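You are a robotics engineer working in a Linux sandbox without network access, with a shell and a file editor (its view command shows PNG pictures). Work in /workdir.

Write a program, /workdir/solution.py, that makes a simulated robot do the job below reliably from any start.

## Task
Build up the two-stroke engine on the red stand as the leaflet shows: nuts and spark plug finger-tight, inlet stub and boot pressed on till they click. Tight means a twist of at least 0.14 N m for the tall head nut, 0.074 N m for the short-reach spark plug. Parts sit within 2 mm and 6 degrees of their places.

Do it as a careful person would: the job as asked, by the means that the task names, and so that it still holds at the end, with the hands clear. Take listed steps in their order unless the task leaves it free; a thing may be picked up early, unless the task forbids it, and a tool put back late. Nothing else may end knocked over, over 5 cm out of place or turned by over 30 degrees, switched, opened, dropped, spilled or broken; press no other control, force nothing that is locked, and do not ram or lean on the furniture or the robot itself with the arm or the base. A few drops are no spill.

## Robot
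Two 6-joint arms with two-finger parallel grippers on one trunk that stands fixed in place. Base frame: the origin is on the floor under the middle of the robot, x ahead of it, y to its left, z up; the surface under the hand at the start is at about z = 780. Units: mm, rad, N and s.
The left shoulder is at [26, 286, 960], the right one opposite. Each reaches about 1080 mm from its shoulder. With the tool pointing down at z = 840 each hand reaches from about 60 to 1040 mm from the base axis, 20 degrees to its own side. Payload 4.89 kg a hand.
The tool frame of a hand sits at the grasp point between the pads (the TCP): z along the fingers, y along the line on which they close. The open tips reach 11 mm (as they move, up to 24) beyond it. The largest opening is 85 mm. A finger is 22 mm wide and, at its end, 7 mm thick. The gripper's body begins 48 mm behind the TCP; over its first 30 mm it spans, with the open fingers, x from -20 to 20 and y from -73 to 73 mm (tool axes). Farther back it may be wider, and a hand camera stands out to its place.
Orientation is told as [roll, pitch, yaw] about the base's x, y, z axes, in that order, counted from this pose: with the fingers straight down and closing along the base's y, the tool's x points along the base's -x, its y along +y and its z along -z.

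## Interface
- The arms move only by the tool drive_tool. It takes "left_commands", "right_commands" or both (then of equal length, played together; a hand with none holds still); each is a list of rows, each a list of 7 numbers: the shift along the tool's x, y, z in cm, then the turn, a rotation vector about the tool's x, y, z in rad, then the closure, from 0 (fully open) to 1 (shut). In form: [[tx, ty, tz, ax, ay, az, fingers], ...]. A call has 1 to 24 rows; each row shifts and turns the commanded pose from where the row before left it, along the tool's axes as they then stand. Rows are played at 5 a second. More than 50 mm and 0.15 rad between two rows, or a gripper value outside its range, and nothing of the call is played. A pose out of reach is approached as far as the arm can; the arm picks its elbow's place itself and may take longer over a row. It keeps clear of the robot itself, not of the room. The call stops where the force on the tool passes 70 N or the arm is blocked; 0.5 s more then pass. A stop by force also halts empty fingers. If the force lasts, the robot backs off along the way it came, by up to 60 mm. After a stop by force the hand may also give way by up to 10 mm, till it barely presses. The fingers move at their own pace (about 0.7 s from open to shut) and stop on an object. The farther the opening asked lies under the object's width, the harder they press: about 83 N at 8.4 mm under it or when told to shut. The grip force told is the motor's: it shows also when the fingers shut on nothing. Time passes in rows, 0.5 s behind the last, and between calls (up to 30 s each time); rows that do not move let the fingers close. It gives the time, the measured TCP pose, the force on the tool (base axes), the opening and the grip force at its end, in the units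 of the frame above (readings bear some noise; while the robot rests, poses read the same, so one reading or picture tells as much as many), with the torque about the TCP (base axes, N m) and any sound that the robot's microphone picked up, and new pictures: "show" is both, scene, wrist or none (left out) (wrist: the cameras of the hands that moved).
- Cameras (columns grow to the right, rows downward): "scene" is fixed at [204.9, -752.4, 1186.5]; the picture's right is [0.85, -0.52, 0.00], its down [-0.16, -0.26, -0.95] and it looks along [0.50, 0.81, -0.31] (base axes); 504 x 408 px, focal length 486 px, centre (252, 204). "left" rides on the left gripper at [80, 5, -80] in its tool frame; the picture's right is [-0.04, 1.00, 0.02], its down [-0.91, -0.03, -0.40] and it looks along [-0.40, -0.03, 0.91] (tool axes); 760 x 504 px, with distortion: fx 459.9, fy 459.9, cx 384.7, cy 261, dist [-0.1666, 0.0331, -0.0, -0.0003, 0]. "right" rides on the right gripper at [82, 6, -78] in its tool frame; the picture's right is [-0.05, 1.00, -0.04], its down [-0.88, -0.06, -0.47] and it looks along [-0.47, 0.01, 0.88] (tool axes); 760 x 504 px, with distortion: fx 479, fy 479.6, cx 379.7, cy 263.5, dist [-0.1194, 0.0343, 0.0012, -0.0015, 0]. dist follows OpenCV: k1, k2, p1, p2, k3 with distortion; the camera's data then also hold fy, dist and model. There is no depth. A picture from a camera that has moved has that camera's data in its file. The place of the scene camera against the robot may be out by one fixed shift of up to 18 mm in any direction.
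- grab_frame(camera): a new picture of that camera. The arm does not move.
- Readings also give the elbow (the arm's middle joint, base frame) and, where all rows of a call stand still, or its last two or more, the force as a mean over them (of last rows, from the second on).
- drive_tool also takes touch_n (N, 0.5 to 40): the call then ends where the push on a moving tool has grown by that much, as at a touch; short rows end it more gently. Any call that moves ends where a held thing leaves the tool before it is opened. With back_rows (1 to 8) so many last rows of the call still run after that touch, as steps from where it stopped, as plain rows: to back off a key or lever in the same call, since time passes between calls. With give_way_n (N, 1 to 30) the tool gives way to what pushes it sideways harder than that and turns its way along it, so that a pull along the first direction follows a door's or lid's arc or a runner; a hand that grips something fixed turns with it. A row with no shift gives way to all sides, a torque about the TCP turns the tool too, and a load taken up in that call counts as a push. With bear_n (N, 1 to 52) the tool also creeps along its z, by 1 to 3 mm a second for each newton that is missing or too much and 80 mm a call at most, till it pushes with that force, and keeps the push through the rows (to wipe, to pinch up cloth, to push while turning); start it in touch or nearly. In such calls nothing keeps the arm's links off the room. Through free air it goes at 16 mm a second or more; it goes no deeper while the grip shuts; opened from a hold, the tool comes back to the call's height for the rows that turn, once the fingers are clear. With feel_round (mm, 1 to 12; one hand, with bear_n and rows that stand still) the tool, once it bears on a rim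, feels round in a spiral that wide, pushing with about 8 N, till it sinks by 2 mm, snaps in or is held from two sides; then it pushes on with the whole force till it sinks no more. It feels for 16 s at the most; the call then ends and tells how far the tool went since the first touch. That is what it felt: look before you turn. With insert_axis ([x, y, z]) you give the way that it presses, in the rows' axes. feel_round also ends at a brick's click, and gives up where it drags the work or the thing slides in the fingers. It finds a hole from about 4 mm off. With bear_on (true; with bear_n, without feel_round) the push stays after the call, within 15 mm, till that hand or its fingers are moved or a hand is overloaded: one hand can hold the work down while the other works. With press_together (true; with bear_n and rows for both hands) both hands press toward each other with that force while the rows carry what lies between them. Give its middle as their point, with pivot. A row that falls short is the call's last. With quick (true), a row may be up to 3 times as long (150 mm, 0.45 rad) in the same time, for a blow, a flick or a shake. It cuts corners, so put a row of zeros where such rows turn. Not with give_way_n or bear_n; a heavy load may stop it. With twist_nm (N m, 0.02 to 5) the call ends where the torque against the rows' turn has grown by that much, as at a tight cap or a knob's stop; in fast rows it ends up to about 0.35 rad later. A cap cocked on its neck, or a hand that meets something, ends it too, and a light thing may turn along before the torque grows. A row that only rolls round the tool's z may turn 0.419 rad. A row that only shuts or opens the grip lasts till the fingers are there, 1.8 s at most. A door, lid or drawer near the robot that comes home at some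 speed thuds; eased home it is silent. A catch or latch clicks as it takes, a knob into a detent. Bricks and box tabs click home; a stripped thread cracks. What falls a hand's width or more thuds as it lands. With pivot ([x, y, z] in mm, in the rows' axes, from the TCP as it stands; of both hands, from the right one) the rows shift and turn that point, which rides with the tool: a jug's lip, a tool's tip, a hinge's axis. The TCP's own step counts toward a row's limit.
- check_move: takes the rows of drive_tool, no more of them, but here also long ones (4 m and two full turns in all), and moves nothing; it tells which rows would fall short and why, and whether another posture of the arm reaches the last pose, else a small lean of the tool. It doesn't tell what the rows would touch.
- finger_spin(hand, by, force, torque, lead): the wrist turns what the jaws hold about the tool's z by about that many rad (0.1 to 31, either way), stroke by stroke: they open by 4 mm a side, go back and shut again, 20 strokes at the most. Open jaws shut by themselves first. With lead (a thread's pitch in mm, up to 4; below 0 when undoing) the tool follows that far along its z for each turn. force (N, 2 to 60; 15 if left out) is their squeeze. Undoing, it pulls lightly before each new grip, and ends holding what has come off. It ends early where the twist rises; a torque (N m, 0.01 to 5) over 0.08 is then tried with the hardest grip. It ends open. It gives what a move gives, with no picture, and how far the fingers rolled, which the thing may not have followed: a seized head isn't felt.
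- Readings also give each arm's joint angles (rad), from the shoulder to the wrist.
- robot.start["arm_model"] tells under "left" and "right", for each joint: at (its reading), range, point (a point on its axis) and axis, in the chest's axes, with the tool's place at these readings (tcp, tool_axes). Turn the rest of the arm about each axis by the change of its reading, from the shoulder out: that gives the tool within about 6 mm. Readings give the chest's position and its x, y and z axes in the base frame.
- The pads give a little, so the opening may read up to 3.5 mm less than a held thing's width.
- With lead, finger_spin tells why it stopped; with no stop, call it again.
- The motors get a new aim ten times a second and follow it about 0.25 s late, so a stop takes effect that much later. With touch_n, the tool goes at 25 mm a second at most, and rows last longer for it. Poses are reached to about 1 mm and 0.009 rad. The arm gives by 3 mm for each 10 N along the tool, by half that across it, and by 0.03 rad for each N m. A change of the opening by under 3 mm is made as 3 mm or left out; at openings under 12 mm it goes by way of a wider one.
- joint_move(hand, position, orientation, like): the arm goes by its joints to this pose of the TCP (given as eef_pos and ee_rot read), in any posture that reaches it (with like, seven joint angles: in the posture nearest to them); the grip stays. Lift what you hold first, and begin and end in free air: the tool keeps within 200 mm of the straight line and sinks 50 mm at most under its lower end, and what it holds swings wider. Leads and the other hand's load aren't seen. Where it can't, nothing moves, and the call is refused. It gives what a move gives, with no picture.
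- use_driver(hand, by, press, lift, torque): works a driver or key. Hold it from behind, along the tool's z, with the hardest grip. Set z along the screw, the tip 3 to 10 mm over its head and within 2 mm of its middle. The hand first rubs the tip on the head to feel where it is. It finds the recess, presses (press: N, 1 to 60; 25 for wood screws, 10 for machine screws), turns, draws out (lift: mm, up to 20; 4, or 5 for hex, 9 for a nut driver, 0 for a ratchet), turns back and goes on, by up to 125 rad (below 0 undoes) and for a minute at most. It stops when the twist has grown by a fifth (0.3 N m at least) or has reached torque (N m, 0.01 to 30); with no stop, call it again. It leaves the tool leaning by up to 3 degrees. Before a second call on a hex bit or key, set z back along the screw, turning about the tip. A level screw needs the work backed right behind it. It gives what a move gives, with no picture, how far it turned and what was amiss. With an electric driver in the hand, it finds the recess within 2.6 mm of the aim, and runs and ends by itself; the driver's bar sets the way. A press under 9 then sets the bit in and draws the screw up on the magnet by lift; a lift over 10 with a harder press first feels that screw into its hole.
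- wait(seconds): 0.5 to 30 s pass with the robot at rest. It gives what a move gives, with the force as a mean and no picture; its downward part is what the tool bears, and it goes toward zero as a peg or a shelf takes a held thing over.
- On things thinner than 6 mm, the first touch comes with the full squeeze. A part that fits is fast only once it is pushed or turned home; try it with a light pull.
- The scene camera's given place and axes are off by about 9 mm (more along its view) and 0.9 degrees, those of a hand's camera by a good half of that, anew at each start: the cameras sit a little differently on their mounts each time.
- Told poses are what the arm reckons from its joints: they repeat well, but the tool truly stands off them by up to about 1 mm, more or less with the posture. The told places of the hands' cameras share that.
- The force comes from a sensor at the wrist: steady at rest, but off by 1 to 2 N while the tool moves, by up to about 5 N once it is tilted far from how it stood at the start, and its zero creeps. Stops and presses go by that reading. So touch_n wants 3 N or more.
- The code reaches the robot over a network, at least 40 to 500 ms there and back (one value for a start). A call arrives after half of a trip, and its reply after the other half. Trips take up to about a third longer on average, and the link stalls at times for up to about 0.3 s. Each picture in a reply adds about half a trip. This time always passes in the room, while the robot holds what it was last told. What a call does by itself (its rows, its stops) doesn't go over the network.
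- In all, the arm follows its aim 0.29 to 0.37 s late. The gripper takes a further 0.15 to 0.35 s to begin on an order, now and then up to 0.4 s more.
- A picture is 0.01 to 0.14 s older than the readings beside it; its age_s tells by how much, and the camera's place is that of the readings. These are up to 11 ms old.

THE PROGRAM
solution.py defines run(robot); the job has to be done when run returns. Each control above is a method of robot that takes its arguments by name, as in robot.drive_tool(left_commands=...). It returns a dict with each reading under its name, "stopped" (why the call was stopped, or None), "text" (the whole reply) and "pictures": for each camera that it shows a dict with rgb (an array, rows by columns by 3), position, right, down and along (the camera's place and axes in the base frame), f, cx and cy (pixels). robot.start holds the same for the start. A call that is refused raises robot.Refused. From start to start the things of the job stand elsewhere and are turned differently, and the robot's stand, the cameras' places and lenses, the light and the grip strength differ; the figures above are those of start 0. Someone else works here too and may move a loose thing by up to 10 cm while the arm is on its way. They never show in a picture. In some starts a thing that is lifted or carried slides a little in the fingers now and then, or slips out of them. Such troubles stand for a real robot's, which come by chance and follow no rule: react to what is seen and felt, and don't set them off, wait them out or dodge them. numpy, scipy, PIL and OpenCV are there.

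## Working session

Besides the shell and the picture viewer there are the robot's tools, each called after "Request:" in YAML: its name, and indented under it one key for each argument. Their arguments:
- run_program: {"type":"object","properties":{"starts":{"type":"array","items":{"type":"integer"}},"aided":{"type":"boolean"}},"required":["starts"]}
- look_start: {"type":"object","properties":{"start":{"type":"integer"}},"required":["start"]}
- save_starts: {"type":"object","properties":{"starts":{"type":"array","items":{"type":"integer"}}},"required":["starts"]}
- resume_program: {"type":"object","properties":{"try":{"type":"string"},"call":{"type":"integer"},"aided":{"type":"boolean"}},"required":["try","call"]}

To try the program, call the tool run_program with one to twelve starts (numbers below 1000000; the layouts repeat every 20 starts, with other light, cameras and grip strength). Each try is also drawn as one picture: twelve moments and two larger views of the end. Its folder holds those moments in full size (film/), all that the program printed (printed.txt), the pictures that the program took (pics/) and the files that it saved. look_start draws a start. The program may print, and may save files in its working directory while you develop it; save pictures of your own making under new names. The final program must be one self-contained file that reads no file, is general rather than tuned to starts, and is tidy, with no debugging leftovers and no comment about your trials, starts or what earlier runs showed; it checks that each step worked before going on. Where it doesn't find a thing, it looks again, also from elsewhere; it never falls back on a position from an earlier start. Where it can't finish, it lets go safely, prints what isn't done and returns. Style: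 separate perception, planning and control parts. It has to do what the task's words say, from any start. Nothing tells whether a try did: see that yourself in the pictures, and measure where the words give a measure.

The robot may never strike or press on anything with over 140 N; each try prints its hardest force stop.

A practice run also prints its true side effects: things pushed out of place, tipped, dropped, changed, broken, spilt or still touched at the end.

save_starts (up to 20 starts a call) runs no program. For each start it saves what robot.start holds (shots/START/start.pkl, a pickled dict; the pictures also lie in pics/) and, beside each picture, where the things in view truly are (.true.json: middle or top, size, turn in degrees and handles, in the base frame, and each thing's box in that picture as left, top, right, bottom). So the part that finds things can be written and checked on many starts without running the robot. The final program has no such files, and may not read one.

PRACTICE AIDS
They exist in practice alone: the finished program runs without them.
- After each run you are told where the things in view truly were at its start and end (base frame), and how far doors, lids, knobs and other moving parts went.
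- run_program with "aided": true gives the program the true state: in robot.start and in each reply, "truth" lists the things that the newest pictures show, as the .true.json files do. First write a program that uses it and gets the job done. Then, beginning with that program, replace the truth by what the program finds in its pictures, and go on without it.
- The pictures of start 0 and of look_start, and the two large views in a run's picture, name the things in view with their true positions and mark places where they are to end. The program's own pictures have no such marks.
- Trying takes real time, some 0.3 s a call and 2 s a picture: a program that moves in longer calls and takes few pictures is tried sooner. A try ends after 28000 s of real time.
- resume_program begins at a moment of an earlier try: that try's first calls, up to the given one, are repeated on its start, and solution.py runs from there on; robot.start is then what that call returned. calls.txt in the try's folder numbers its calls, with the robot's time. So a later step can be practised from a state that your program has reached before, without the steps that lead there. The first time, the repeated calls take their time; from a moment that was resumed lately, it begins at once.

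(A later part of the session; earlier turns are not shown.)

```bash
cd /workdir && cat src/e_search.py src/h_looks.py
```

```text
# =====================================================================================
# Perception: finding things
# =====================================================================================

LOOSELY = dict(rise=4.0, tilt=0.15, reaches=(12, 9, 6, 4, 3, 2, 2))     # how to refine a thing that may not be level


def grid(centre, reach, step):
    """Level places in a rectangle round the centre."""
    xs, ys = (np.arange(-(r // step), r // step + 1) * step for r in np.broadcast_to(reach, 2))
    return centre + np.stack(np.meshgrid(xs, ys, [0.0]), -1).reshape(-1, 3)


def resting(kind, R, scale, perch=0.0):
    """The pose in which a thing, turned so, rests on level ground with its middle over the origin."""
    pose = Pose(-R @ kind.middle * scale, R, scale)
    return pose.shifted(UP * (perch * scale - pose(kind.shape.skin)[:, 2].min()))


def stances(kind, scale, tilts=(0,)):
    """All the ways in which a thing may stand or lie at these tilts."""
    poses = []
    for tilt, side in np.radians([stance for stance in zip(kind.tilts, kind.sides) if stance[0] in tilts]):
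        sector = 2 * np.pi if 0 < tilt < np.pi else 2 * np.pi / kind.folds if kind.folds else 0.0
        count = max(1, round(sector * (kind.height / 2 if 0 < tilt < np.pi else kind.radius) / (1.5 * kind.step)))
        for perch, k in product(kind.perches, range(count)):
            poses.append(resting(kind, turn_z(sector * k / count) @ turn_y(tilt) @ turn_z(-side), scale, perch))
    return poses


def in_sight(places, view, covers):
    """At which of the places the view would show a small thing."""
    inside = view.sees(view.project(places))
    inside[inside] = ~covered(places[inside] + UP * 6, view.pose.p, covers)
    return inside


def busiest(kind, places, views, share, covers=()):
    """That share of the places at which the pictures show the most edges."""
    total, seen = np.zeros(len(places)), np.full(len(places), 0.3)
    for view in views:
        pixels, inside = view.project(places + kind.middle), in_sight(places, view, covers)
        size = int(max(2 * kind.radius, kind.height) * view.focal[0] / norm(places.mean(0) - view.pose.p)) + 3
        total += np.sqrt(np.abs(sample(cv2.blur(norm(view.edges) ** 2, (size, size)), pixels))) * inside
        seen += inside
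    return places[np.argsort(-total / seen)[:max(5000, int(share * len(places)))]]


def sweep(shape, poses, places, views, step, count, covers=()):
    """Tries every pose at every place, and returns the best few, no two of them close together."""
    scores = np.zeros((len(places), len(poses)))
    seen = np.full(len(places), 0.7)
    tiles = np.unique((places[:, :2] - places[:, :2].min(0)) // 130, axis=0, return_inverse=True)[1].ravel()
    for view in views:
        grain = view.grain(round(max(1.0, 0.6 * step * view.focal[0] / norm(places.mean(0) - view.pose.p)), 1))
        inside = in_sight(places, view, covers)
        seen += inside
        for tile in np.unique(tiles[inside]):
            members = np.flatnonzero(inside & (tiles == tile))
            middle = places[members].mean(0)
            for k, pose in enumerate(poses):
                points, tangents = shape.outline_from(pose.inverse()(view.pose.p - middle), shape.detail)
                points, ahead = pose(points), pose(points + tangents)
                angles = 2 * heading((view.project(middle + ahead) - view.project(middle + points)).T)
                found = sample(grain, view.project(places[members, None] + points))
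                scores[members, k] -= (found[..., 0] @ np.cos(angles) + found[..., 1] @ np.sin(angles)) / len(points)
    best, rating = scores.argmax(1), scores.max(1) / seen
    found = []
    while len(found) < count and rating.max() > 0:
        k = rating.argmax()
        found.append(poses[best[k]].shifted(places[k]))
        rating[norm(places - places[k]) < 2.5 * step] = 0
    return found


def rated(kind, pose, views, covers=()):
    return Thing(kind, pose, support(kind.shape, pose, views, covers) * likeness(kind, pose, views, covers))


def best_of(things):
    return max(things, key=lambda thing: thing.score)


def rolled(kind, pose):
    """The pose, and for a hexagon also the one that has corners where the first has flats."""
    return [pose @ Pose(np.zeros(3), turn_z(np.radians(twist))) for twist in (0, *kind.twists * (not kind.folds))]


def rolled_like(kind, pose, other):
    """The pose, rolled about its axis as nearly like the other one as the thing's symmetry allows."""
    if not kind.folds:
        return replace(pose, R=turn_between(other.axis, pose.axis) @ other.R)
    turns = [pose.R @ turn_z(2 * np.pi * k / kind.folds) for k in range(kind.folds)]
    return replace(pose, R=max(turns, key=lambda R: np.sum(R * other.R)))


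def refine(kind, guess, views, covers=(), rise=2.0, tilt=0.05, reaches=(8, 5, 3, 2, 2)):
    """The thing that the pictures show near the guessed pose."""
    doubt = leeway((4, 4, rise), (tilt, tilt, 0.2))
    return rated(kind, fit(kind.shape, guess, views, doubt, covers, reaches), views, covers)


def right_way_round(thing, views, covers=(), **how):
    """Chooses among the poses in which the thing would look nearly the same."""
    kind = thing.kind
    lying, pivot = bool(abs(thing.pose.axis[2]) < 0.7), UP * (kind.waist or kind.height / 2)
    for across, angles in ((True, (-20, 20) * lying), (True, (180,) * bool(kind.waist)), (False, kind.twists)):
        pose = thing.pose
        hinge = pose.axis if not across else unit(np.cross(UP, pose.axis)) if lying else pose.R[:, 1]
        guesses = [nudged(pose, np.r_[0, 0, 0, hinge * angle, 0], pivot) for angle in np.radians(angles)]
        thing = best_of([thing] + [refine(kind, guess, views, covers, **how) for guess in guesses])
    return thing


def grounded(thing, ground_z, views, covers):
    """The thing at rest on level ground, unless the pictures clearly show it otherwise."""
    kind, pose = thing.kind, thing.pose
    tilt = min(np.radians(kind.tilts), key=lambda tilt: abs(tilt - pose.tilt))
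    R = turn(unit(np.cross(UP, pose.axis)) * (tilt - pose.tilt)) @ pose.R
    rest = resting(kind, R, pose.scale).shifted(at_height(thing.middle, ground_z))
    level = refine(kind, rest, views, covers, rise=0.02, tilt=0.001)
    if kind.height > 20 or abs(rest(kind.middle)[2] - thing.middle[2]) > 3:
        level = refine(kind, Pose(thing.middle - R @ kind.middle * pose.scale, R, pose.scale), views, covers, tilt=0.0)
    return level if level.score > 0.88 * thing.score else thing


def polished(thing, views, covers):
    """The thing after a finer search round about, which sets a fit right that has latched onto the wrong edges."""
    kind = thing.kind
    poses = [Pose(UP * z, turn_z(yaw)) @ thing.pose.shifted(-thing.middle)
             for z in (-6, -3, 0, 3, 6) for yaw in (-0.12, -0.06, 0, 0.06, 0.12)]
    guesses = sweep(kind.shape, poses, grid(thing.middle, 9, 1.5), views, 2, 3)
    return best_of([thing] + [refine(kind, guess, views, covers, reaches=(3, 2, 2, 2)) for guess in guesses])


def tipped(thing, views, covers):
    """The thing after a search among the poses in which it would lean on something; it is scored down for that freedom."""
    kind = thing.kind
    leans = [turn(turn_z(k * np.pi / 4)[:, 0] * tilt) for k in range(8) for tilt in (0.2, 0.4, 0.65)]
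    poses = [Pose(UP * z, lean @ turn_z(yaw)) @ thing.pose.shifted(-thing.middle)
             for lean in leans for yaw in (-0.5, -0.25, 0, 0.25, 0.5) for z in (-6, 2, 10)]
    guesses = sweep(kind.shape, poses, grid(thing.middle, 3 * kind.step, kind.step), views, kind.step, 2)
    leaning = best_of([thing] + [refine(kind, guess, views, covers, **LOOSELY) for guess in guesses])
    leaning = right_way_round(polished(leaning, views, covers), views, covers)
    return replace(leaning, score=0.85 * leaning.score)


def candidates(kind, poses, places, views, count, covers):
    """The likeliest things of a kind that rest in any of these poses at any of these places."""
    places, many = busiest(kind, places, views, 0.3, covers), 6 * count + round(500 / kind.radius)
    guesses = sweep(kind.shape, poses, places, views, kind.step, many, covers)
    things = sorted((refine(kind, guess, views, covers) for guess in guesses), key=lambda thing: -thing.score)
    things = [right_way_round(thing, views, covers) for thing in things[:count + 1 + round(16 / kind.radius + 0.5)]]
    return [right_way_round(polished(thing, views, covers), views, covers) for thing in things]


def overlap(one, other):
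    """Whether the two things would have to share some space."""
    def within(a, b):
        core = a.pose(a.kind.middle + 0.7 * (a.kind.shape.skin - a.kind.middle))
        return np.mean(b.kind.shape.distance(b.pose.inverse()(core)) < -1) > 0.35
    return within(one, other) or within(other, one) or (one.kind is other.kind and norm(one.middle - other.middle) < 8)


def shown(thing, views, covers):
    """The share of the thing's edges that other bodies leave in sight."""
    return len(edge_scores(thing.kind.shape, thing.pose, views, covers)) / len(edge_scores(thing.kind.shape, thing.pose, views))


def credited(thing, ground, views, covers, doubted):
    """The thing, scored lower where it would be mostly hidden, sunk, afloat, or where a close look has found nothing."""
    kind, skin = thing.kind, thing.skin
    under = ground.heights(skin, -8)
    sunk = np.mean(under - skin[:, 2] > 3) > 0.2 or np.max(np.minimum(under, ground.table_z + 12) - skin[:, 2]) > 3
    afloat = ground.rise(skin, 4) < -4 - max(kind.perches)
    depth = -min(body.distance(place.inverse()(thing.middle)) for body, place in covers)
    buried = kind.radius < 20 and depth > max(0.5, 3 - kind.height / 2)
    doubts = (sunk or buried) + afloat + sum(overlap(thing, other) for other in doubted)
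    return replace(thing, score=thing.score * min(1.0, 0.4 + shown(thing, views, covers)) * 0.7 ** doubts)


def pick_out(wanted, seen, known):
    """The surest of the things seen, up to so many of each kind, leaving out those known already."""
    found = []
    for thing in sorted(seen, key=lambda thing: -thing.sureness):
        room = sum(other.kind is thing.kind for other in found) < wanted[thing.kind]
        if room and not any(overlap(thing, other) for other in [*found, *known]):
            found.append(thing)
    return found


def look_again(thing, view, covers):
    """The thing as one close picture shows it, if it has stayed within a finger's breadth of where it was."""
    def best_near(pose):
        variants = rolled(kind, pose)
        centred = [variant.shifted(-thing.middle) for variant in variants]
        guesses = variants + sweep(kind.shape, centred, grid(thing.middle, 12, 1), [view], 1, 4)
        poses = [fit(kind.shape, guess, [view], doubt, covers, (10, 7, 5, 3, 2, 2)) for guess in guesses]
        return best_of(rated(kind, pose, [view], covers) for pose in poses)

    kind = thing.kind
    rocking = 0.03 * (len(rolled(kind, thing.pose)) > 1)
    doubt = leeway((3, 3, 0.0), (rocking, rocking, 0.2 * bool(kind.folds or rocking or thing.pose.tilt > 0.3)))
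    seen = best_near(thing.pose)
    if kind.waist and abs(thing.pose.axis[2]) < 0.15:
        swapped = best_near(nudged(thing.pose, np.r_[0, 0, 0, UP * np.pi, 0], UP * kind.waist))
        return swapped if swapped.score > 1.07 * seen.score else seen
    return seen


def exhaust_side(barrel, views):
    """The barrel's pose among the four that differ only in where the exhaust is, and how clearly it wins."""
    exhaust = BARREL.shape.near(np.array([0, -75, 37]), 33)
    poses = [barrel.pose @ Pose(np.zeros(3), turn_z(k * np.pi / 2)) for k in range(4)]
    evidence = np.array([np.sum(edge_scores(exhaust, pose, views) - 0.3) for pose in poses])
    second, first = np.sort(evidence)[-2:]
    return poses[evidence.argmax()], min(2 * first, first - second)


def in_fingers(kind, held, tool, upright, view, covers):
    """The thing in the fingers, in the tool's frame. `upright` are the room's axes in that frame as it was gripped.

    One picture tells little of its distance, so it counts as turned or slid only where that fits much better."""
    def best_fit(shift, spin, slides=((0, 0, 0),)):
        doubt = block_diag(shift, guess.R * (spin, spin, 0.04 if kind.folds else 0.3), 0)
        guesses = [pose.shifted(slide) for pose in rolled(kind, guess) for slide in slides]
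        poses = [fit(kind.shape, pose, [view], doubt, covers, (10, 7, 5, 3, 2, 2)) for pose in guesses]
        return best_of(rated(kind, pose, [view], covers) for pose in poses)

    guess = tool @ held
    snug, sway = tool.R @ upright * (0.6, 0.6, 0.01), 1 / kind.radius
    options = [best_fit(snug, 0.001), best_fit(snug, sway)]
    strayed = [0.25 * max(0.0, norm(thing.middle - guess(kind.middle)) - 1) for thing in options]
    for way in (tool.axis, -UP):
        options.append(best_fit(kind.radius / 30 * np.eye(3) + 3 * np.outer(way, way), sway, np.outer((0, -6, 6, 12), way)))
    handicaps = np.array([strayed[0], strayed[1] + 0.2, 0.45, 0.45]) * (0.3 if kind.folds else 1)
    best = options[np.argmax([thing.score for thing in options] / (1 + handicaps))]
    return replace(best, pose=rolled_like(kind, tool.inverse() @ best.pose, held))


# =====================================================================================
# Control: getting about and looking
# =====================================================================================

ROUND_ENGINE = [(-1.3, 0.2), (0, 0.65), (0, -0.4), (1.3, 0.2), (0.6, 0.5), (0, 0.15), (-0.6, 0.5), (-0.9, 0.8), (0.9, 0.8)]
FROM_ABOVE = [(1.4, -0.1), (0, 0.2), (0, -0.9), (-1.4, -0.1), (-0.7, 0.1), (0.7, 0.1), (0, -0.3), (0, 0.5)]
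CLOSE_PAIR = [(-0.7, 0.15), (0.7, 0.15), (0.6, 0.5), (-0.6, 0.5), (0, 0.6)]
ALL_ROUND = [(0, -0.45), (1.4, 0), (-1.4, 0), (0, 0.15), (0, -0.95), (2.6, 0), (-2.6, 0), (0.7, 0.5), (-0.7, 0.5)]
ROUND_BARREL = [(0, -0.55), (0, -0.95), (1.6, 0.0), (0, 0.2), (-1.6, 0.0), (-0.8, 0.1), (0.8, 0.1), (2.4, 0.0)]
SMALL_PARTS = (REED, STUB, DOWEL, WASHER, NUT, PLUG, BOOT)
LARGE_PARTS = (BASE_GASKET, BARREL, HEAD_GASKET, HEAD)
TABLE_Z = 780.0                 # roughly; only for aiming the first pictures
RACK_SIDE = (-30, 260, 0)       # likewise: the large parts lie to the left of the engine, the small ones to its right


class Unfinished(Exception):
    """The job cannot go on."""


class Scout:
    """Moves one hand at a time over the bench, and keeps what is known of the bench up to date."""

    def __init__(self, robot):
        self.arms = {side: Arm(robot, side) for side in ("left", "right")}
        self.arm, self.bench = self.arms["left"], None

    def use(self, side):
        """Goes on with this hand, with the other one out of its way."""
        if self.arm.side != side:
            self.park()
            self.arm = self.arms[side]

    def by_preference(self):
        """Both arms, the one in use first."""
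        return sorted(self.arms.values(), key=lambda arm: arm is not self.arm)

    def park(self):
        self.go(self.arm.linkage.parked)

    def go(self, goal, carried=np.zeros((0, 3))):
        """Moves the hand over all that is in the way. `carried` are points on its load, in the tool's frame."""
        arm = self.arm
        for _ in range(3):
            way = route(arm.linkage, self.relief(), arm.pose, goal, arm.asked_width, carried)
            stopped = arm.swing(way, 32 if len(carried) else 45)
            if stopped and (len(carried) and arm.emptied or "left the tool" not in stopped):
                raise Setback(stopped)
            if norm(goal.p - arm.pose.p) < 8:
                return
        raise Setback("the hand does not get to its place")

    def relief(self):
        """The heights of all that is known to stand about; before anything is known, a safe level."""
        return self.bench.relief(self.bench.engine.p, 2.0) if self.bench else Relief(TABLE_Z + 240, [], np.zeros(3), 2.0, cells=2)

    def look(self, target, distance, angles, count, covers=()):
        """Pictures of the target from the first so many of these angles that the hand can get to."""
        arm, relief, views = self.arm, self.relief(), []
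        arm.asked_width = OPEN
        for pose in viewpoints(arm.linkage, relief, arm.camera, target, distance, angles, covers):
            with suppress(Setback):
                self.go(pose)
                views.append(arm.picture())
            if len(views) == count:
                break
        return views

    def look_over(self, centre, reach=220):
        """Pictures from four sides of the bench round a centre."""
        return self.look(at_height(centre, self.bench.engine.p[2]), reach * self.arm.focal / 305, FROM_ABOVE, 4)

    def survey(self):
        """Calibrates both hands' cameras and finds the engine, the boards and the parts."""
        self.survey_tray(self.survey_right())
        self.survey_left()

    def survey_right(self):
        """Finds the engine and the tray. Returns the pictures of the tray."""
        self.use("right")
        rough, far_view = self.seek_engine()
        engine_views = self.look(rough(UP * 90), 310, ROUND_ENGINE, 5)
        calibrate([far_view] + engine_views)
        self.bench = bench = Bench(find_engine(rough, engine_views).pose)
        tray, tray_views = self.seek_tray()
        tray_views += self.look_over(tray.pose.p)
        calibrate([far_view] + engine_views + tray_views)
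        engine = find_engine(bench.engine, engine_views)
        if engine.sureness < 0.9:
            raise Unfinished("the engine is not seen clearly")
        bench.engine, bench.boards[TRAY] = engine.pose, tray
        return tray_views

    def survey_tray(self, views=None):
        """Finds the tray and the small parts that are still wanted, afresh."""
        bench, centre = self.bench, self.bench.boards[TRAY].pose.p
        views = views or self.look_over(centre)
        bench.boards[TRAY] = bench.find_tray(centre, 72, views)
        bench.loose = [thing for thing in bench.loose if thing.kind not in SMALL_PARTS]
        wanted = Counter(step.kind for step in STEPS if step.kind in SMALL_PARTS and step not in bench.fitted)
        self.note([thing for thing in bench.search(wanted, centre, 210, views) if thing.sureness > 0.87])

    def survey_left(self):
        self.use("left")
        bench = self.bench
        centre = bench.engine.p + RACK_SIDE
        views = self.look(centre, 0.95 * self.arm.focal, [(0, -0.3), (0, 0), (0, 0.3)], 1) + self.look_over(centre)
        calibrate(views + self.look(bench.engine(UP * 90), 310, ROUND_ENGINE, 4))
        found = bench.search(Counter(LARGE_PARTS), centre, (260, 190), views, upright=True)
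        self.note([thing for thing in found if thing.sureness > 1])

    def note(self, things):
        """Adds newly found things to what is known of the bench."""
        self.bench.loose += things
        if RACK not in self.bench.boards and all(map(self.bench.of_kind, GASKETS)):
            self.bench.place_rack()
        for thing in things:
            if thing.kind is BARREL:
                self.seek_exhaust(thing)

    def seek_exhaust(self, barrel):
        """Looks at the barrel from more and more sides, till it is plain which way round it stands."""
        views = []
        for angles in ROUND_BARREL:
            views += self.look(barrel.middle, 270, [angles], 1)
            barrel.pose, lead = exhaust_side(barrel, views)
            if lead > 40:
                return
        if lead < 0:
            self.bench.doubt(barrel)    # it is upside down, or no barrel at all

    def seek_engine(self):
        for x, y in ((600, 0), (450, 0), (750, 0), (600, -200), (600, 200)):
            for view in self.look(np.array([x, y, TABLE_Z]), 540, [(-0.5, 0.1), (0, 0.35)], 1):
                engine = spot_engine(view, TABLE_Z)
                if engine.sureness > 0.95:
                    return engine.pose, view
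        raise Unfinished("the engine is not found")

    def seek_tray(self):
        for shift in ((-40, -260, 0), (-160, -260, 0), (80, -260, 0), (-40, -420, 0)):
            centre = self.bench.engine.p + shift
            views = self.look(centre, 0.95 * self.arm.focal, [(0, -0.3), (0, 0), (0, 0.3)], 1)
            tray = views and self.bench.find_tray(centre, 150, views)
            if tray and tray.sureness > 1:
                return tray, views
        raise Unfinished("the tray is not found")

    def haunts(self, kind):
        """Where to look for a thing of this kind, as centres and reaches: its board first, then farther afield."""
        tray, engine = self.bench.boards[TRAY].pose.p, self.bench.engine.p
        home = tray if kind in SMALL_PARTS else engine + RACK_SIDE
        corners = np.array([(-1, -1, 0), (1, -1, 0), (1, 1, 0), (-1, 1, 0)])
        return ([(home, 220), (engine, 220)] + [(home + 65 * corner, 150) for corner in corners]
                + [(middle + 150 * corner, 220) for middle in (home, engine) for corner in corners])

    def seek(self, kind, haunts):
        """Looks for one more thing of a kind in each of these places in turn. Returns whether it is found."""
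        bench, best = self.bench, Thing(kind, self.bench.engine)
        for tried, (centre, reach) in enumerate(haunts):
            views = self.look_over(centre, reach)
            for thing in views and bench.search({kind: 2}, centre, reach, views, doubted=bench.doubted):
                if thing.sureness > 0.72:
                    best = best_of([best, self.examine(thing)])
                    if best.sureness > 1:
                        break
                    bench.doubted.append(thing)
            if best.sureness > 1 - 0.012 * tried:
                self.note([best])
                return True
        return False

    def examine(self, thing):
        """What a close look from several sides shows at the thing's place."""
        bench, views = self.bench, []
        for distance in np.array([1, 1.55, 2.4]) * (160 + 2 * thing.kind.radius):
            if len(views) < 3:
                views += self.look(thing.middle + UP * 4, distance, ALL_ROUND, 3 - len(views), bench.bodies([]))
        bench.loose = [other for other in bench.loose if other is not thing]
        seen = views and bench.search({thing.kind: 1}, thing.middle, 24, views, [thing.pose])
        return best_of([replace(thing, score=0.0), *seen])

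    def confirm(self, thing):
        """Sets right what is known of a loose thing. Returns whether it is still there."""
        seen = self.examine(thing)
        if seen.sureness > 0.85:
            thing.pose = seen.pose
            self.note([thing])
        return thing in self.bench.loose

    def inspect(self, step, expected):
        """Looks at the step's seat. Returns the part's pose relative to the seat, or None if it isn't there."""
        bench = self.bench
        target = bench.seat(step)(UP * step.kind.height)
        views = self.look(target, 200, CLOSE_PAIR, 2)
        if not views:
            raise Unfinished(f"the seat of the {step.kind.name} cannot be seen")
        bench.follow_engine(views, target, [(step.kind.shape, bench.seat(step))])
        seen = bench.on_seat(step, views)
        return bench.seat(step).inverse() @ seen.pose if seen.sureness > (0.65 if expected else 1.02) else None
```

```bash
cd /workdir && cat src/e_world.py; cat dev/t62.py; cat dev/t61.py
```

```text
# =====================================================================================
# Perception: what is known of the bench
# =====================================================================================

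def spot_engine(view, table_z):
    """The engine, roughly, in one picture from afar."""
    places = busiest(CRANKCASE, grid(view.on_level([view.centre], table_z)[0], 280, 9), [view], 0.5)
    guesses = sweep(CRANKCASE.shape, stances(CRANKCASE, 1.0), places, [view], 9, 6)
    return measure_engine(guesses, [view], 0)


def measure_engine(guesses, views, rise):
    doubt = leeway((9, 9, rise), (0, 0, 0.2), 0.05)
    poses = [fit(CRANKCASE.shape, guess, views, doubt, (), (12, 9, 6, 4, 3, 2, 2), np.zeros(3)) for guess in guesses]
    return best_of(Thing(CRANKCASE, pose, support(CRANKCASE.shape, pose, views)) for pose in poses)


def find_engine(rough, views):
    """The engine's place and size, from calibrated views and a rough pose."""
    poses = [Pose(UP * z, rough.R, size) for size in (0.95, 1.0, 1.05) for z in range(-24, 25, 6)]
    engine = measure_engine(sweep(CRANKCASE.shape, poses, grid(rough.p, 48, 6), views, 6, 3), views, 9)
    return measure_engine(turned_about(engine.pose, engine.pose.p, 4), views, 9)   # deck and studs are square


class Bench:
    """The engine with the parts put on it so far, the two boards, and the parts that still lie about."""

    def __init__(self, engine):
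        self.engine = engine                    # its pose; the origin is on the table
        self.fitted = {}                        # for each step done, the part's pose in the engine's frame
        self.boards = {}                        # the tray, the rack, and for each kind of gasket its trestle
        self.tray_slid = False                  # whether the tray has been moved to make room; that is done once at most
        self.loose = []
        self.doubted = []                       # things that a close look did not bear out, or that are not to be had

    def of_kind(self, kind):
        return [thing for thing in self.loose if thing.kind is kind]

    def engine_shape(self):
        shape = Shape().join(CRANKCASE.shape)
        for step, pose in self.fitted.items():
            shape.join(step.kind.shape, pose)
        return shape

    def covers(self):
        return [(self.engine_shape(), self.engine)]

    def fixtures(self):
        return self.covers() + [(TRAY.shape, self.boards[TRAY].pose)]

    def bodies(self, things):
        return self.covers() + [(thing.kind.shape, thing.pose) for thing in [*self.boards.values(), *things]]

    def relief(self, centre, cell, *without):
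        bodies = self.bodies(thing for thing in self.loose if thing not in without)
        known = np.vstack([[(0, -700, 0), (0, 700, 0)]] + [pose(shape.corners[0]) for shape, pose in self.bodies(self.loose)])
        ahead, aside, _ = (known - self.engine.p).T
        behind = Pose(self.engine.p + (max(185, ahead[np.abs(aside + 40) < 200].max() + 95), -40, 0))
        return Relief(self.engine.p[2], [*bodies, (LEAFLET_ROOM, behind)], centre, cell, known)

    def seat(self, step):
        """The pose in which the step's part belongs."""
        foot = np.array(step.seat, float)
        for done, pose in self.fitted.items():
            if done.kind is step.on:
                foot[:2] = pose(UP * (foot[2] + step.meets - pose.p[2]))[:2]
        return self.engine @ Pose(foot)

    def follow_engine(self, views, about, covers=(), shift=4.0):
        """Corrects the engine's pose by what the pictures show of it round a point. Returns how well it then fits."""
        about = self.engine.inverse()(about)
        shape = self.engine_shape().near(about, 110)
        doubt = leeway((shift, shift, 0.0), (0, 0, shift / 100))
        guesses, reaches = [self.engine], (4, 3, 2, 2)
        if shift > 1:
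            middle = at_height(self.engine(about), self.engine.p[2] + 100)
            turned = [Pose(np.zeros(3), turn_z(yaw)) @ self.engine.shifted(-middle) for yaw in (-0.06, 0, 0.06)]
            guesses, reaches = guesses + sweep(shape, turned, grid(middle, 21, 3), views, 3, 2), (9, 6, 4, 3, 2, 2)
        poses = [fit(shape, guess, views, doubt, covers, reaches, about) for guess in guesses]
        scores = [support(shape, pose, views, covers) for pose in poses]
        if max(scores) > 0.25:
            self.engine = poses[np.argmax(scores)]
        return max(scores)

    def follow_nest(self, view):
        """Corrects the tray's pose by what a picture shows of its nest. Returns how it has slid."""
        tray, before = self.boards[TRAY], self.boards[TRAY].pose
        tray.pose = fit(TRAY.shape.near(NEST.p, 45), before, [view], leeway((2, 2, 0), (0, 0, 0.02)), (), (9, 6, 4, 3, 2))
        return tray.pose @ before.inverse()

    def on_seat(self, step, views):
        """The part that the pictures show on the step's seat, or on the way down to it."""
        kind, seat, covers = step.kind, self.seat(step), self.covers()
        doubt = leeway((1, 1, 3), (0.02, 0.02, 0.03 if kind.folds else 0.3))
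        best = Thing(kind, seat)
        for z in np.arange(0, step.meets, 3):
            if z < 8 or best.sureness < 1:
                guesses = rolled(kind, seat @ Pose(UP * z))
                poses = [fit(kind.shape, guess, views, doubt, covers, (4, 3, 2, 2)) for guess in guesses]
                best = best_of([best] + [rated(kind, pose, views, covers) for pose in poses])
        return best_of([best, refine(kind, best.pose, views, covers, **LOOSELY)]) if kind in GASKETS else best

    def search(self, wanted, centre, reach, views, hints=(), doubted=(), upright=False):
        """Finds things that rest on the table, the tray or the engine, across a low edge, or as in one of the hints."""
        covers = self.fixtures()
        ground = Relief(self.engine.p[2], covers, centre, 2.0, cells=400)
        fitted = [Thing(step.kind, self.engine @ pose) for step, pose in self.fitted.items()]
        known = [*self.loose, *self.boards.values(), *fitted, Thing(CRANKCASE, self.engine)]
        known += [Thing(WASHER, self.seat(step)) for step in STEPS if step.kind is WASHER]   # bare seats look alike

        def places_for(kind):
            places = grid(at_height(centre, 0), reach, kind.step)
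            for thing in known:
                if thing.kind is kind:
                    places = places[norm((places - thing.middle)[:, :2]) > 8]
            low, high = ground.heights(places, -6), ground.heights(places, 20)
            edge = (high - low > 4) & (high - low < 18)
            levels = np.r_[ground.heights(places), high[edge], (low + high)[edge] / 2]
            return np.vstack([places, places[edge], places[edge]]) + np.outer(levels, UP)

        def judged(thing):
            thing = grounded(thing, ground.heights(thing.middle[None])[0], views, covers)
            return credited(thing, ground, views, covers, doubted)

        seen = []
        for kind, count in wanted.items():
            things = []
            for tilts in [(0,)] if upright else zip(kind.tilts) if kind in CASTINGS else [kind.tilts]:
                things += candidates(kind, stances(kind, self.engine.scale, tilts), places_for(kind), views, count, covers)
            things += [polished(refine(kind, hint, views, covers), views, covers) for hint in hints]
            things = [judged(thing) for thing in things]
            likeliest = pick_out({kind: count + 2}, things, known)
            unsure = [thing for thing in likeliest if thing.sureness < 1.2]
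            seen += things + [judged(tipped(thing, views, covers)) for thing in unsure if len(likeliest) - len(unsure) < count]
        return pick_out(wanted, seen, known)

    def find_tray(self, centre, reach, views):
        places = grid(at_height(centre, self.engine.p[2]), reach, TRAY.step)
        guesses = sweep(TRAY.shape, stances(TRAY, self.engine.scale), places, views, TRAY.step, 8)
        level = dict(rise=0.0, tilt=0.0)
        return best_of(right_way_round(refine(TRAY, guess, views, **level), views, **level) for guess in guesses)

    def place_rack(self):
        """The rack lies under the two gaskets."""
        scale = self.engine.scale
        base, head = (self.of_kind(kind)[0].pose.p - UP * TRESTLE.height * scale for kind in GASKETS)
        for key, kind, place in ((RACK, RACK, base), (BASE_GASKET, TRESTLE, base), (HEAD_GASKET, TRESTLE, head)):
            self.boards[key] = Thing(kind, Pose(place, turn_z(heading(base - head)), scale))

    def doubt(self, thing):
        """Forgets a thing that was not to be had where it was seen."""
        self.loose.remove(thing)
        self.doubted.append(thing)

    def hemmed_in(self, kind):
        """Whether a thing of this kind lies where the tray and the engine's stand are close together."""
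        return any(all(shape.distance(pose.inverse()(thing.middle)) < 25 + kind.height for shape, pose in self.fixtures())
                   for thing in self.of_kind(kind))

    def nested(self, kind):
        """The thing of this kind that lies in the tray's nest, if any."""
        to_nest = (self.boards[TRAY].pose @ NEST).inverse()
        return next((thing for thing in self.of_kind(kind) if all(np.abs(to_nest(thing.middle)[:2]) < NEST_ROOM)), None)

    def free_perches(self, thing):
        """The raised places from which a flat thing can be taken by its edges, each with what it costs."""
        board, spots = PERCHES[thing.kind]
        others = [other.middle for other in self.loose if other is not thing]
        spots = self.boards[board].pose(spots) if board in self.boards else []
        return [(spot, min(k, 1.5)) for k, spot in enumerate(spots) if all(norm(spot - at) > 20 for at in others)]

    def free_spots(self, without, count):
        """Places on and beside the tray where a thing can be put down, each with how crowded it is."""
        tray = self.boards[TRAY].pose
        relief = self.relief(tray.p, 2.0, without)
        spots = tray(grid(np.array([40.0, 0.0, 0.0]), (140, 100), 10))
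        spots[:, 2] = relief.heights(spots)
        spots = spots[(relief.heights(spots, 14) - relief.heights(spots, -14) < 0.5) & (spots[:, 2] < tray.p[2] + 11)]
        room = sum(relief.heights(spots, r) - relief.heights(spots, -min(r, 32)) < 0.5 for r in (20, 26, 32, 40, 50))
        crowding, found = 0.4 * (5 - room) + norm(spots - without.middle) / 1000, []
        for k in np.argsort(crowding):
            if len(found) < count and all(norm(spots[k] - spot) > 35 for spot, _ in found):
                found.append((spots[k], crowding[k]))
        return found


# planner on large things dropped between rack and engine
from data import *
from t31 import latest
rng=np.random.default_rng(int(sys.argv[1])); C=Counter()
def solve(b,st):
    o=''
    for k in range(4):
        for lk in LKS:
            t=Planner(b,st,lk).choose()
            if t.thing: break
        if not t.thing: return o+'X'
        if t.to_seat: return o+'s'
        o+='d%.1f'%t.grasp.grip.angle; t.thing.pose=t.placing.part
        if st.kind is HEAD: t.thing.pose=resting(HEAD,turn_between(t.thing.pose.axis,UP)@t.thing.pose.R,b.engine.scale).shifted(at_height(t.thing.middle-25*t.thing.pose.axis,b.engine.p[2]+9))
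    return o+'L'
for s in [0,1,3,5,6,7,9,11,12,13,14,15][int(sys.argv[1])::2]:
    G=loadrun(latest(s)); LKS=[Linkage(G.L['states'][0]['model'][s],np.array([0,0,960.])) for s in ('left','right')]; line=[]
    for k,tilt in eval(os.environ.get('ST','[(4,0),(6,0),(5,180),(7,180)]')):
        st=STEPS[k]; b=benchof(G,k); home=b.of_kind(st.kind)[0].middle; b.loose=[x for x in b.loose if x.kind is not st.kind]
        rest=resting(st.kind,turn_z(rng.uniform(0,7))@turn_y(np.radians(tilt)),b.engine.scale); rel=b.relief(b.engine.p,1.)
        while 1:
            p=b.engine.p+rng.uniform(0,1)**1.5*(home-b.engine.p)+rng.normal(0,40,3); h=rel.heights(rest.shifted(p)(st.kind.shape.skin))
            if h.max()<b.engine.p[2]+15: break
        b.loose.append(Thing(st.kind,rest.shifted(at_height(p,h.max())))); t0=time.time(); o=solve(b,st); C[st.kind.name,o[-1]]+=1
        line.append('%s%s:%s'%(st.kind.name[:6],str(b.engine.inverse()(p)[:2].round().astype(int)) if 'X' in o else '',o))
    print(s,*line,flush=True)
print(C)
# far and close searches on hard drops
from data import *
def after(run,step,kind,n=0):
    G=loadrun(run); ii=[i for i,e in enumerate(G.L['log']) if e['step']==step and e['side']=='left' and not any(f[0] in('again','hand','seat','engine','follow') for f in e['fits'])]
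    return ii[4*n+3]
C=[('033_start140',7,HEAD,None,4,(672,168,800)),('033_start143',7,HEAD,None,4,(679,20,963)),('033_start146',7,HEAD,None,4,(483,106,798)),
('039_start255',7,HEAD,81,4,(647,86,976)),('039_start255',7,HEAD,89,4,(647,86,976)),('039_start254',7,HEAD,218,4,(483,140,807)),('033_start151',5,BARREL,None,4,(619,-51,899)),('039_start248',5,BARREL,94,4,(857,310,814)),
('039_start257',0,REED,30,4,(787,-166,864)),('039_start257',0,REED,33,3,(787,-166,864)),('039_start243',15,NUT,231,4,(731,-197,790)),('039_start243',15,NUT,237,3,(731,-197,790)),
('039_start254',2,DOWEL,39,4,(374,-96,793)),('039_start254',2,DOWEL,45,3,(374,-96,793)),('039_start240',11,WASHER,266,4,(548,-141,795)),('039_start240',11,WASHER,269,3,(548,-141,795)),('039_start243',11,WASHER,146,3,(660,-336,787)),('039_start243',11,WASHER,150,4,(660,-336,787))]
def case(c):
    run,step,kind,last,n,true=c; G=loadrun(run); last=last or after(run,step,kind); true=np.array(true,float)
    b=benchof(G,step); b.loose=[x for x in b.loose if x.kind is not kind or kind is DOWEL and x.middle[1]<-195]
    return G,b,kind,[G(i) for i in range(last-n+1,last+1)],true
if __name__=='__main__':
  out={}
  for k in [int(x) for x in os.environ.get('K',' '.join(map(str,range(len(C))))).split()][int(sys.argv[1])::2]:
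    G,b,kind,V,true=case(C[k]); t0=time.time()
    r=b.search({kind:2},true+(20,-30,0),200,V) if len(V)==4 else b.search({kind:1},true+(2,-1,0),24,V)
    print(k,C[k][0][9:],kind.name[:6],len(V),' | '.join('S%.2f err %.0f tilt %.0f'%(t.sureness,norm(t.middle-true),np.degrees(t.pose.tilt)) for t in r),'t%.0f'%(time.time()-t0),flush=True)
    v=max(V,key=lambda v:v.sees(v.project(true[None]))[0]*1000-norm(v.project(true)-v.centre))
    cv2.imwrite('/tmp/t61_%02d.png'%k,label(overlay(v,[(kind.shape,t.pose) for t in r[:1]],min(3,70/kind.radius),125,centre=true),k))
    pickle.dump([(t.pose.p,t.pose.R,t.pose.scale) for t in r],open('/tmp/t61_%02d.pkl'%k,'wb'))
```

```bash
cd /workdir && cat src/i_hands.py
```

```text
# =====================================================================================
# Control: handling the parts
# =====================================================================================

RUBBER = (STUB, BOOT)
STROKE = 5.2                    # turn of the wrist in one stroke
SPIN_GRIPS = {NUT: (13.0, 9.0), PLUG: (12.4, 41.0)}   # width, and height of the fingertips over the part's foot


class Moved(Setback):
    """The thing no longer lies as it did."""


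@dataclass
class Load:
    """A thing in the fingers."""
    thing: Thing                # as it lay before
    grasp: Grasp
    origin: Pose                # of the tool, as it was gripped
    width: float                # opening and grip force at that time
    squeeze: float

    @property
    def points(self):
        return self.grasp.held(self.thing.kind.shape.skin)

    @property
    def slid(self):
        """How far it has moved along the pads."""
        return norm((self.grasp.held(self.thing.kind.middle) - self.origin.inverse()(self.thing.middle))[::2])


class Fitter(Scout):
    def __init__(self, robot):
        super().__init__(robot)
        self.load = None
        self.astray = None      # a thing that has got away, as it was last known
        self.checked = []       # things that seemed to leave no room for the fingers, and have been looked at closely

    def holds_load(self):
        arm, load = self.arm, self.load
        return bool(load) and not arm.emptied and arm.width > load.width - 3.5 and arm.squeeze > np.clip(0.15 * load.squeeze, 0.3, 3)

    def locate(self, kind):
        """Looks for what has got away, and sees to it that a thing of this kind is known."""
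        astray, self.astray = self.astray, None
        if astray:
            self.seek(astray.kind, [(astray.middle, 200)])
        if not self.bench.of_kind(kind) and not self.seek(kind, self.haunts(kind)):
            raise Unfinished(f"the {kind.name} is not found")

    def make_sure_of(self, thing):
        if not self.confirm(thing):
            self.astray = thing
            raise Moved(f"the {thing.kind.name} is gone from its place")

    def sight(self, thing, grasp):
        """Takes a last look at the thing from just above it. Returns where to grip it, and how deep that lies."""
        arm, bench, kind = self.arm, self.bench, thing.kind
        planned, covers = grasp.tool_at(thing.pose), bench.bodies([])
        depth = bench.relief(thing.middle, 1.0).rise(arm_points(arm.linkage, planned, grasp.width), 6)
        hover, arm.asked_width = planned.shifted(UP * (depth + 14)), grasp.opening
        self.go(hover)
        view, before = arm.picture(), copy(thing)
        seen = look_again(thing, view, covers) if shown(thing, [view], covers) > 0.5 else replace(thing, score=0.0)
        if seen.sureness > 0.92:
            thing.pose = seen.pose
        else:
            self.make_sure_of(thing)
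        tool = following(planned, before, thing)
        if norm(tool.p - planned.p) > 4 or norm(turn_vector(tool.R.T @ planned.R)) > 0.3:
            raise Moved(f"the {kind.name} has moved")
        if norm(arm.pose.p - hover.p) > 8:
            arm.asked_width = grasp.opening
            self.go(hover)
        return tool, depth

    def take(self, thing, grasp):
        arm, kind = self.arm, thing.kind
        tool, depth = self.sight(thing, grasp)
        arm.settle(tool.shifted(UP * (depth + 3)))
        for _ in range(3):
            if arm.pose.p[2] > tool.p[2] + 0.5:
                arm.move(tool, 4.0, touch_n=4)
        if arm.pose.p[2] > tool.p[2] + 2:
            raise Setback(f"the fingers don't get down to the {kind.name}")
        if grasp.grip.scraping:
            arm.press(18)
            arm.grip(grasp.width - 1.3)
        elif kind in SQUEEZE:
            arm.grip(grasp.width - SQUEEZE[kind])
        else:
            arm.grip_lightly(grasp.width)
        if kind in CASTINGS and not (grasp.grip.wall and arm.squeeze > 35):
            arm.grip(grasp.width - 12)  # but strong fingers would wedge in the bore
        if kind in RUBBER:
            arm.drive(arm.still(8))     # it gives at first, and springs back
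        self.lift(thing, grasp, depth + 15)

    def lift(self, thing, grasp, by):
        """Lifts the thing on which the fingers have closed."""
        arm, kind = self.arm, thing.kind
        self.bench.loose.remove(thing)
        if arm.squeeze < 0.5 or abs(arm.width - grasp.width) > (7 if kind in RUBBER else 3.2):
            self.astray = thing
            raise Setback(f"the fingers missed the {kind.name}")
        held = rolled_like(kind, arm.pose.inverse() @ thing.pose, grasp.held)
        held.p[1] = grasp.held.p[1]
        self.load, arm.emptied = Load(thing, replace(grasp, held=held), arm.pose, arm.width, arm.squeeze), False
        arm.rise(by, 8.0)
        self.look_in_hand()

    def make_room(self, kind):
        """Does the next thing that may help when the fingers cannot get at any thing of this kind."""
        bench, things = self.bench, self.bench.of_kind(kind)
        unchecked = [other for other in bench.loose if other not in self.checked
                     and any(norm(other.middle - thing.middle) < kind.height + other.kind.height for thing in things)]
        if bench.nested(kind):
            self.fish_out(bench.nested(kind))
            self.survey_tray()
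        elif unchecked:
            self.checked += list(filter(self.confirm, unchecked))
        elif bench.hemmed_in(kind) and not bench.tray_slid:
            self.slide_tray()
            self.survey_tray()
        else:
            print(f"  the fingers cannot get at the {kind.name}")
            for thing in things:
                bench.doubt(thing)

    def fish_out(self, thing):
        """Takes a thing out of the tray's nest, which has room for one finger only, and sets it down in the open."""
        self.use("right")
        arm, bench, helper = self.arm, self.bench, self.arms["left"]
        self.make_sure_of(thing)
        nest = bench.boards[TRAY].pose @ NEST
        way = nest.R[:, 1] * np.sign((thing.middle - nest.p) @ nest.R[:, 1])
        behind = np.min((thing.skin - nest.p) @ way) - 2
        opening = (NEST_ROOM[1] + NEST_WALL) * nest.scale + 2.5 - behind
        place = nest.p + way * (behind + opening / 2) + UP * tip_reach(opening)
        tool = min((Pose(place, tool_axes(heading(way) + yaw)) for yaw in (ACROSS, -ACROSS)), key=arm.linkage.strain)
        high = tool.shifted(UP * 150)
        poses = arm.linkage.between(arm.linkage.parked, high, 40) + arm.linkage.between(high, tool, 40)
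        brace = bracing(bench, helper.linkage, place, way, np.vstack([arm_points(arm.linkage, p, opening) for p in poses]))
        if not brace:
            raise Setback("there is no room to hold the tray down")
        with self.holding_down(helper, brace):
            arm.asked_width = opening
            self.go(high)
            arm.move(tool.shifted(UP * 60))
            slid = bench.follow_nest(arm.picture())
            thing.pose = slid @ thing.pose
            self.drag_up(thing, slid @ tool, slid.R @ way, NEST_DEPTH * nest.scale)
        spot = bench.free_spots(thing, 1)[0][0]
        rest = resting(thing.kind, thing.pose.R, nest.scale).shifted(spot)
        self.put_down(self.load.origin.shifted(rest.p - thing.pose.p), rest)

    def slide_tray(self):
        """Slides the tray a finger's breadth or two away from the engine."""
        self.use("right")
        bench, middle = self.bench, self.bench.boards[TRAY].pose.p
        way, bench.tray_slid = unit((middle - bench.engine.p) * FLAT), True
        tool = bracing(bench, self.arm.linkage, middle - 130 * way, way, [bench.engine.p])
        if not tool:
            raise Setback("there is no room to slide the tray")
        self.touch_down(tool)
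        self.arm.press(9, [2 * way] * 15)
        self.arm.rise(25, 5.0)

    def touch_down(self, pose):
        """Sets the shut fingertips down in this pose."""
        self.arm.asked_width = 0.0
        self.go(pose.shifted(UP * 25))
        self.arm.settle(pose.shifted(UP * 15))
        self.arm.move(pose.shifted(-UP * 8), 4.0, touch_n=5)

    @contextmanager
    def holding_down(self, helper, pose):
        """Has the other hand bear down in this pose for the while."""
        arm = self.arm
        try:
            self.use(helper.side)
            self.touch_down(pose)
            helper.press(45, bear_on=True)
            self.arm = arm
            yield
        finally:
            self.arm.rise(110)
            self.use(helper.side)
            helper.rise(20, 2.0)
            self.use(arm.side)

    def drag_up(self, thing, tool, way, depth):
        """With one finger behind the thing and one beyond the wall: drags it up the wall, and closes on it.

        The hand leans a little toward the wall, so that the thing lies along the pad. Near the top it leans back,
        so that the outer finger is over the wall before the thing can tip."""
        arm, width = self.arm, np.ptp(thing.skin @ way)
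        tip = -(UP * tip_reach(arm.width) + way * arm.width / 2) @ tool.R

        def leaning(angle, shift):
            R = turn(np.cross(UP, way) * angle) @ tool.R
            return Pose(arm.pose(tip) + shift - R @ tip, R)

        arm.settle(tool.shifted(UP * (depth + 12)))
        arm.move(tool.shifted(-UP * 3), 3.0, touch_n=6)
        if arm.pose.p[2] > tool.p[2] + 3:
            raise Setback(f"the finger does not get behind the {thing.kind.name}")
        floor = arm.pose(tip)[2]
        arm.move(leaning(0.07, UP * 2.2))
        arm.move(arm.pose.shifted(way * 16), 1.0, touch_n=5)
        arm.move(arm.pose.shifted(way * 3), 2.0)
        arm.rise(floor + depth - 4 - arm.pose(tip)[2], 1.6)
        arm.move(leaning(-0.3, UP * (floor + depth - 3.5 - arm.pose(tip)[2])))
        arm.grip(width - SQUEEZE[thing.kind])
        arm.move(leaning(0.0, way * 6 + UP * 14), 5.0)
        thing.pose = thing.pose.shifted(way * ((arm.pose.p - thing.middle) @ way) + UP * (arm.pose(tip)[2] - floor - 6))
        grip = Grip(max(arm.width, width) / thing.pose.scale, 0, 0, 0, 0, 0)
        self.lift(thing, Grasp(grip, arm.pose.inverse() @ thing.pose, 0), 20)

    def look_in_hand(self):
        """Sees how the load sits in the fingers now. Returns the picture."""
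        arm, load = self.arm, self.load
        if not self.holds_load():
            raise Setback(f"the {load.thing.kind.name} slipped out")
        kind, view, covers = load.thing.kind, arm.picture(), self.bench.covers()
        if kind is not BOOT and shown(Thing(kind, arm.pose @ load.grasp.held), [view], covers) > 0.6:
            seen = in_fingers(kind, load.grasp.held, arm.pose, load.origin.R.T, view, covers)
            if seen.sureness > 0.7:
                load.grasp.held = seen.pose
        return view

    def let_go(self, retreat):
        self.arm.ease()
        self.arm.grip(self.load.grasp.width + 7)
        self.load = None
        self.arm.move(self.arm.pose.shifted(retreat), 25.0)

    def put_down(self, tool, rest):
        """Sets the load down gently with the hand in one pose, so that it comes to rest in the other."""
        arm, load = self.arm, self.load
        self.go(tool.shifted(UP * 32), load.points)
        arm.settle(tool.shifted(UP * 24))
        if not arm.move(tool.shifted(-UP * 12), 4.0, touch_n=4):
            raise Setback(f"there is nothing to set the {load.thing.kind.name} on")
        self.bench.loose.append(Thing(load.thing.kind, rest))
        self.let_go(-45 * tool.axis)

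    def put_on(self, step, placing):
        """Carries the load over its seat, lines it up by sight, lowers it and lets go."""
        arm, bench, load = self.arm, self.bench, self.load
        turned = Pose(UP * step.rests, bench.engine.R.T @ placing.part.R)
        meets = (step.meets - step.rests) * bench.engine.scale
        for attempt in range(3):
            self.go(load.grasp.tool_at(bench.seat(step) @ turned).shifted(UP * (meets + 14)), load.points)
            view = self.look_in_hand()
            if (step.pitch or step.snug) and load.slid > 2.5:   # one picture does not place it well enough for so close a fit
                raise Setback(f"the {step.kind.name} has slid in the fingers")
            covers = [(step.kind.shape, arm.pose @ load.grasp.held)]
            bench.follow_engine([view], bench.seat(step)(UP * step.meets), covers, 1.0 if attempt else 0.3)
            home = load.grasp.tool_at(bench.seat(step) @ turned)
            arm.settle(home.shifted(UP * (meets + 2.5)))
            height = self.lower(step, home, meets, placing.fall)
            if step.kind is WASHER and self.holds_load():
                self.look_in_hand()
                height = (arm.pose @ load.grasp.held).p[2] - bench.seat(step).p[2]
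            if not self.holds_load():
                raise Setback(f"the {step.kind.name} slipped out")
            if height < max(min(meets - 1.8, placing.fall + 5), 1.6):
                return self.let_go(UP * (meets - height + 25))
            arm.rise(meets + 8 - height, 8.0)
        raise Setback(f"the {step.kind.name} does not go on")

    def lower(self, step, home, meets, fall):
        """Lowers the load toward the tool's home pose, feeling past what is in the way. Returns the height left."""
        arm = self.arm

        def height():
            return arm.pose.p[2] - home.p[2]

        for _ in range(12):
            entering = height() > meets - 4
            end = max(fall - 1, meets - 6) if entering else fall - 1
            stopped = arm.rise(end - height(), 2.0 if entering else 5.0, touch_n=4.5)
            before = height()
            if before < max(fall + 1, min(fall + 3, meets - 2.5)) or "blocked" in (stopped or "") or not self.holds_load():
                break
            if stopped:
                arm.press(8)
                if height() > before - 1:
                    arm.press(8, feel_round=3.5)
                if height() > before - 1 and before < meets - 5:
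                    arm.press(25)
                if height() > before - 1:
                    break
        if step.kind is BASE_GASKET:
            arm.rise(1.5)
            arm.jiggle(1.3)     # its corners tend to catch on the dowels
        elif step.pushed and fall < 1 and height() < 5 and self.holds_load():
            arm.press(step.pushed)
        return height()

    def press_on(self, step, height):
        """Presses the part home with the fingertips, from this height over its seat."""
        arm, seat = self.arm, self.bench.seat(step)
        grasp = Planner(self.bench, step, arm.linkage).pressing()
        if not grasp:
            raise Setback(f"there is no room to press on the {step.kind.name}")
        tool = grasp.tool_at(seat)
        above = max(height, step.meets - step.kind.height) * seat.scale + 6
        arm.asked_width = grasp.width
        self.go(tool.shifted(UP * (above + 4)))
        arm.settle(tool.shifted(UP * above))
        arm.move(tool.shifted(-UP * 3), 5.0, touch_n=5)
        for force in (20, 38, 52) if step.clicks else (step.pushed or 8,):
            if not (step.clicks and arm.clicked) and arm.pose.p[2] > tool.p[2] - 6:
                arm.press(force)
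        if step.clicks and not arm.clicked and arm.pose.p[2] > tool.p[2] - 6:
            arm.move(tool.shifted(-UP * 19), 2.0)
        if step.kind is WASHER:     # the fingers may have slid down round it
            arm.ease()
            arm.grip(arm.width + 5)
        self.go(tool.shifted(UP * (above + 10)))
        if step.clicks and not arm.clicked:
            raise Setback(f"the {step.kind.name} did not click")

    def push_home(self, step, height):
        """Takes the part by its top, at this height over its seat, and pushes it down in two goes."""
        for arm in self.by_preference():
            grasp = Planner(self.bench, step, arm.linkage).pressing((8, 4))
            if grasp:
                break
        else:
            raise Setback(f"there is no room to take hold of the {step.kind.name}")
        if arm is not self.arm:
            self.use(arm.side)
            self.inspect(step, True)    # each hand sees the engine a little differently
        tool, arm.asked_width = grasp.tool_at(self.bench.seat(step)), grasp.opening
        self.go(tool.shifted(UP * (height + 24)))
        arm.settle(tool.shifted(UP * (height + 16)))
        for force in (14, 30):
            if arm.move(tool.shifted(UP * max(height, 2.0)), 4.0, touch_n=6):
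                raise Setback(f"the fingers don't get round the {step.kind.name}")
            arm.grip(grasp.width - SQUEEZE[step.kind])
            arm.press(force)
            height = arm.pose.p[2] - tool.p[2]
            arm.ease()
            arm.grip(grasp.opening)
        arm.rise(step.meets + 15)

    def screw_home(self, step, height):
        """Runs the part down its thread from this height over its seat, and tightens it."""
        arm, seat = self.arm, self.bench.seat(step)
        width, tips, height = np.multiply([*SPIN_GRIPS[step.kind], height], seat.scale)
        place = seat.p + UP * (tips + tip_reach(width))
        wound_back = Pose(place, arm.linkage.neutral(place, -UP)[0] @ turn_z(-STROKE / 2))
        arm.asked_width = width + 8
        self.go(wound_back.shifted(UP * (height + step.kind.height - tips + 12)))
        arm.settle(wound_back.shifted(UP * (height + step.kind.height - tips + 5)))
        if arm.move(wound_back.shifted(UP * height), 4.0, touch_n=6):
            raise Setback(f"the fingers don't get round the {step.kind.name}")
        for _ in range(14):
            arm.settle(wound_back.shifted(UP * height))
            arm.grip(width - 5)
            if arm.squeeze < 3:
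                raise Setback(f"the {step.kind.name} is not on its thread")
            snug = arm.roll(STROKE, step.pitch, twist_nm=0.12)
            arm.grip(width + 7)
            turned = arm.linkage.roll(arm.pose) + STROKE / 2
            height = max(0.0, height - step.pitch * turned / (2 * np.pi))
            arm.roll(STROKE / 2 - turned if snug else -turned)
            if snug and arm.tighten(step.pitch, step.torque):
                return arm.rise(step.kind.height - tips + 15)
            if snug:
                arm.roll(-STROKE / 2 - arm.linkage.roll(arm.pose))
        raise Setback(f"the {step.kind.name} does not get tight")

    def free_hand(self):
        """After a setback: lifts the hand clear, and puts back what it still holds."""
        arm = self.arm
        if self.holds_load():
            with suppress(Setback):
                arm.rise(15, 8.0)
                return self.put_down(self.load.origin, self.load.thing.pose)
        if self.load:
            self.astray, self.load = Thing(self.load.thing.kind, arm.pose @ self.load.grasp.held), None
        arm.grip(arm.width + 8)
        arm.rise(25, 10.0)
```

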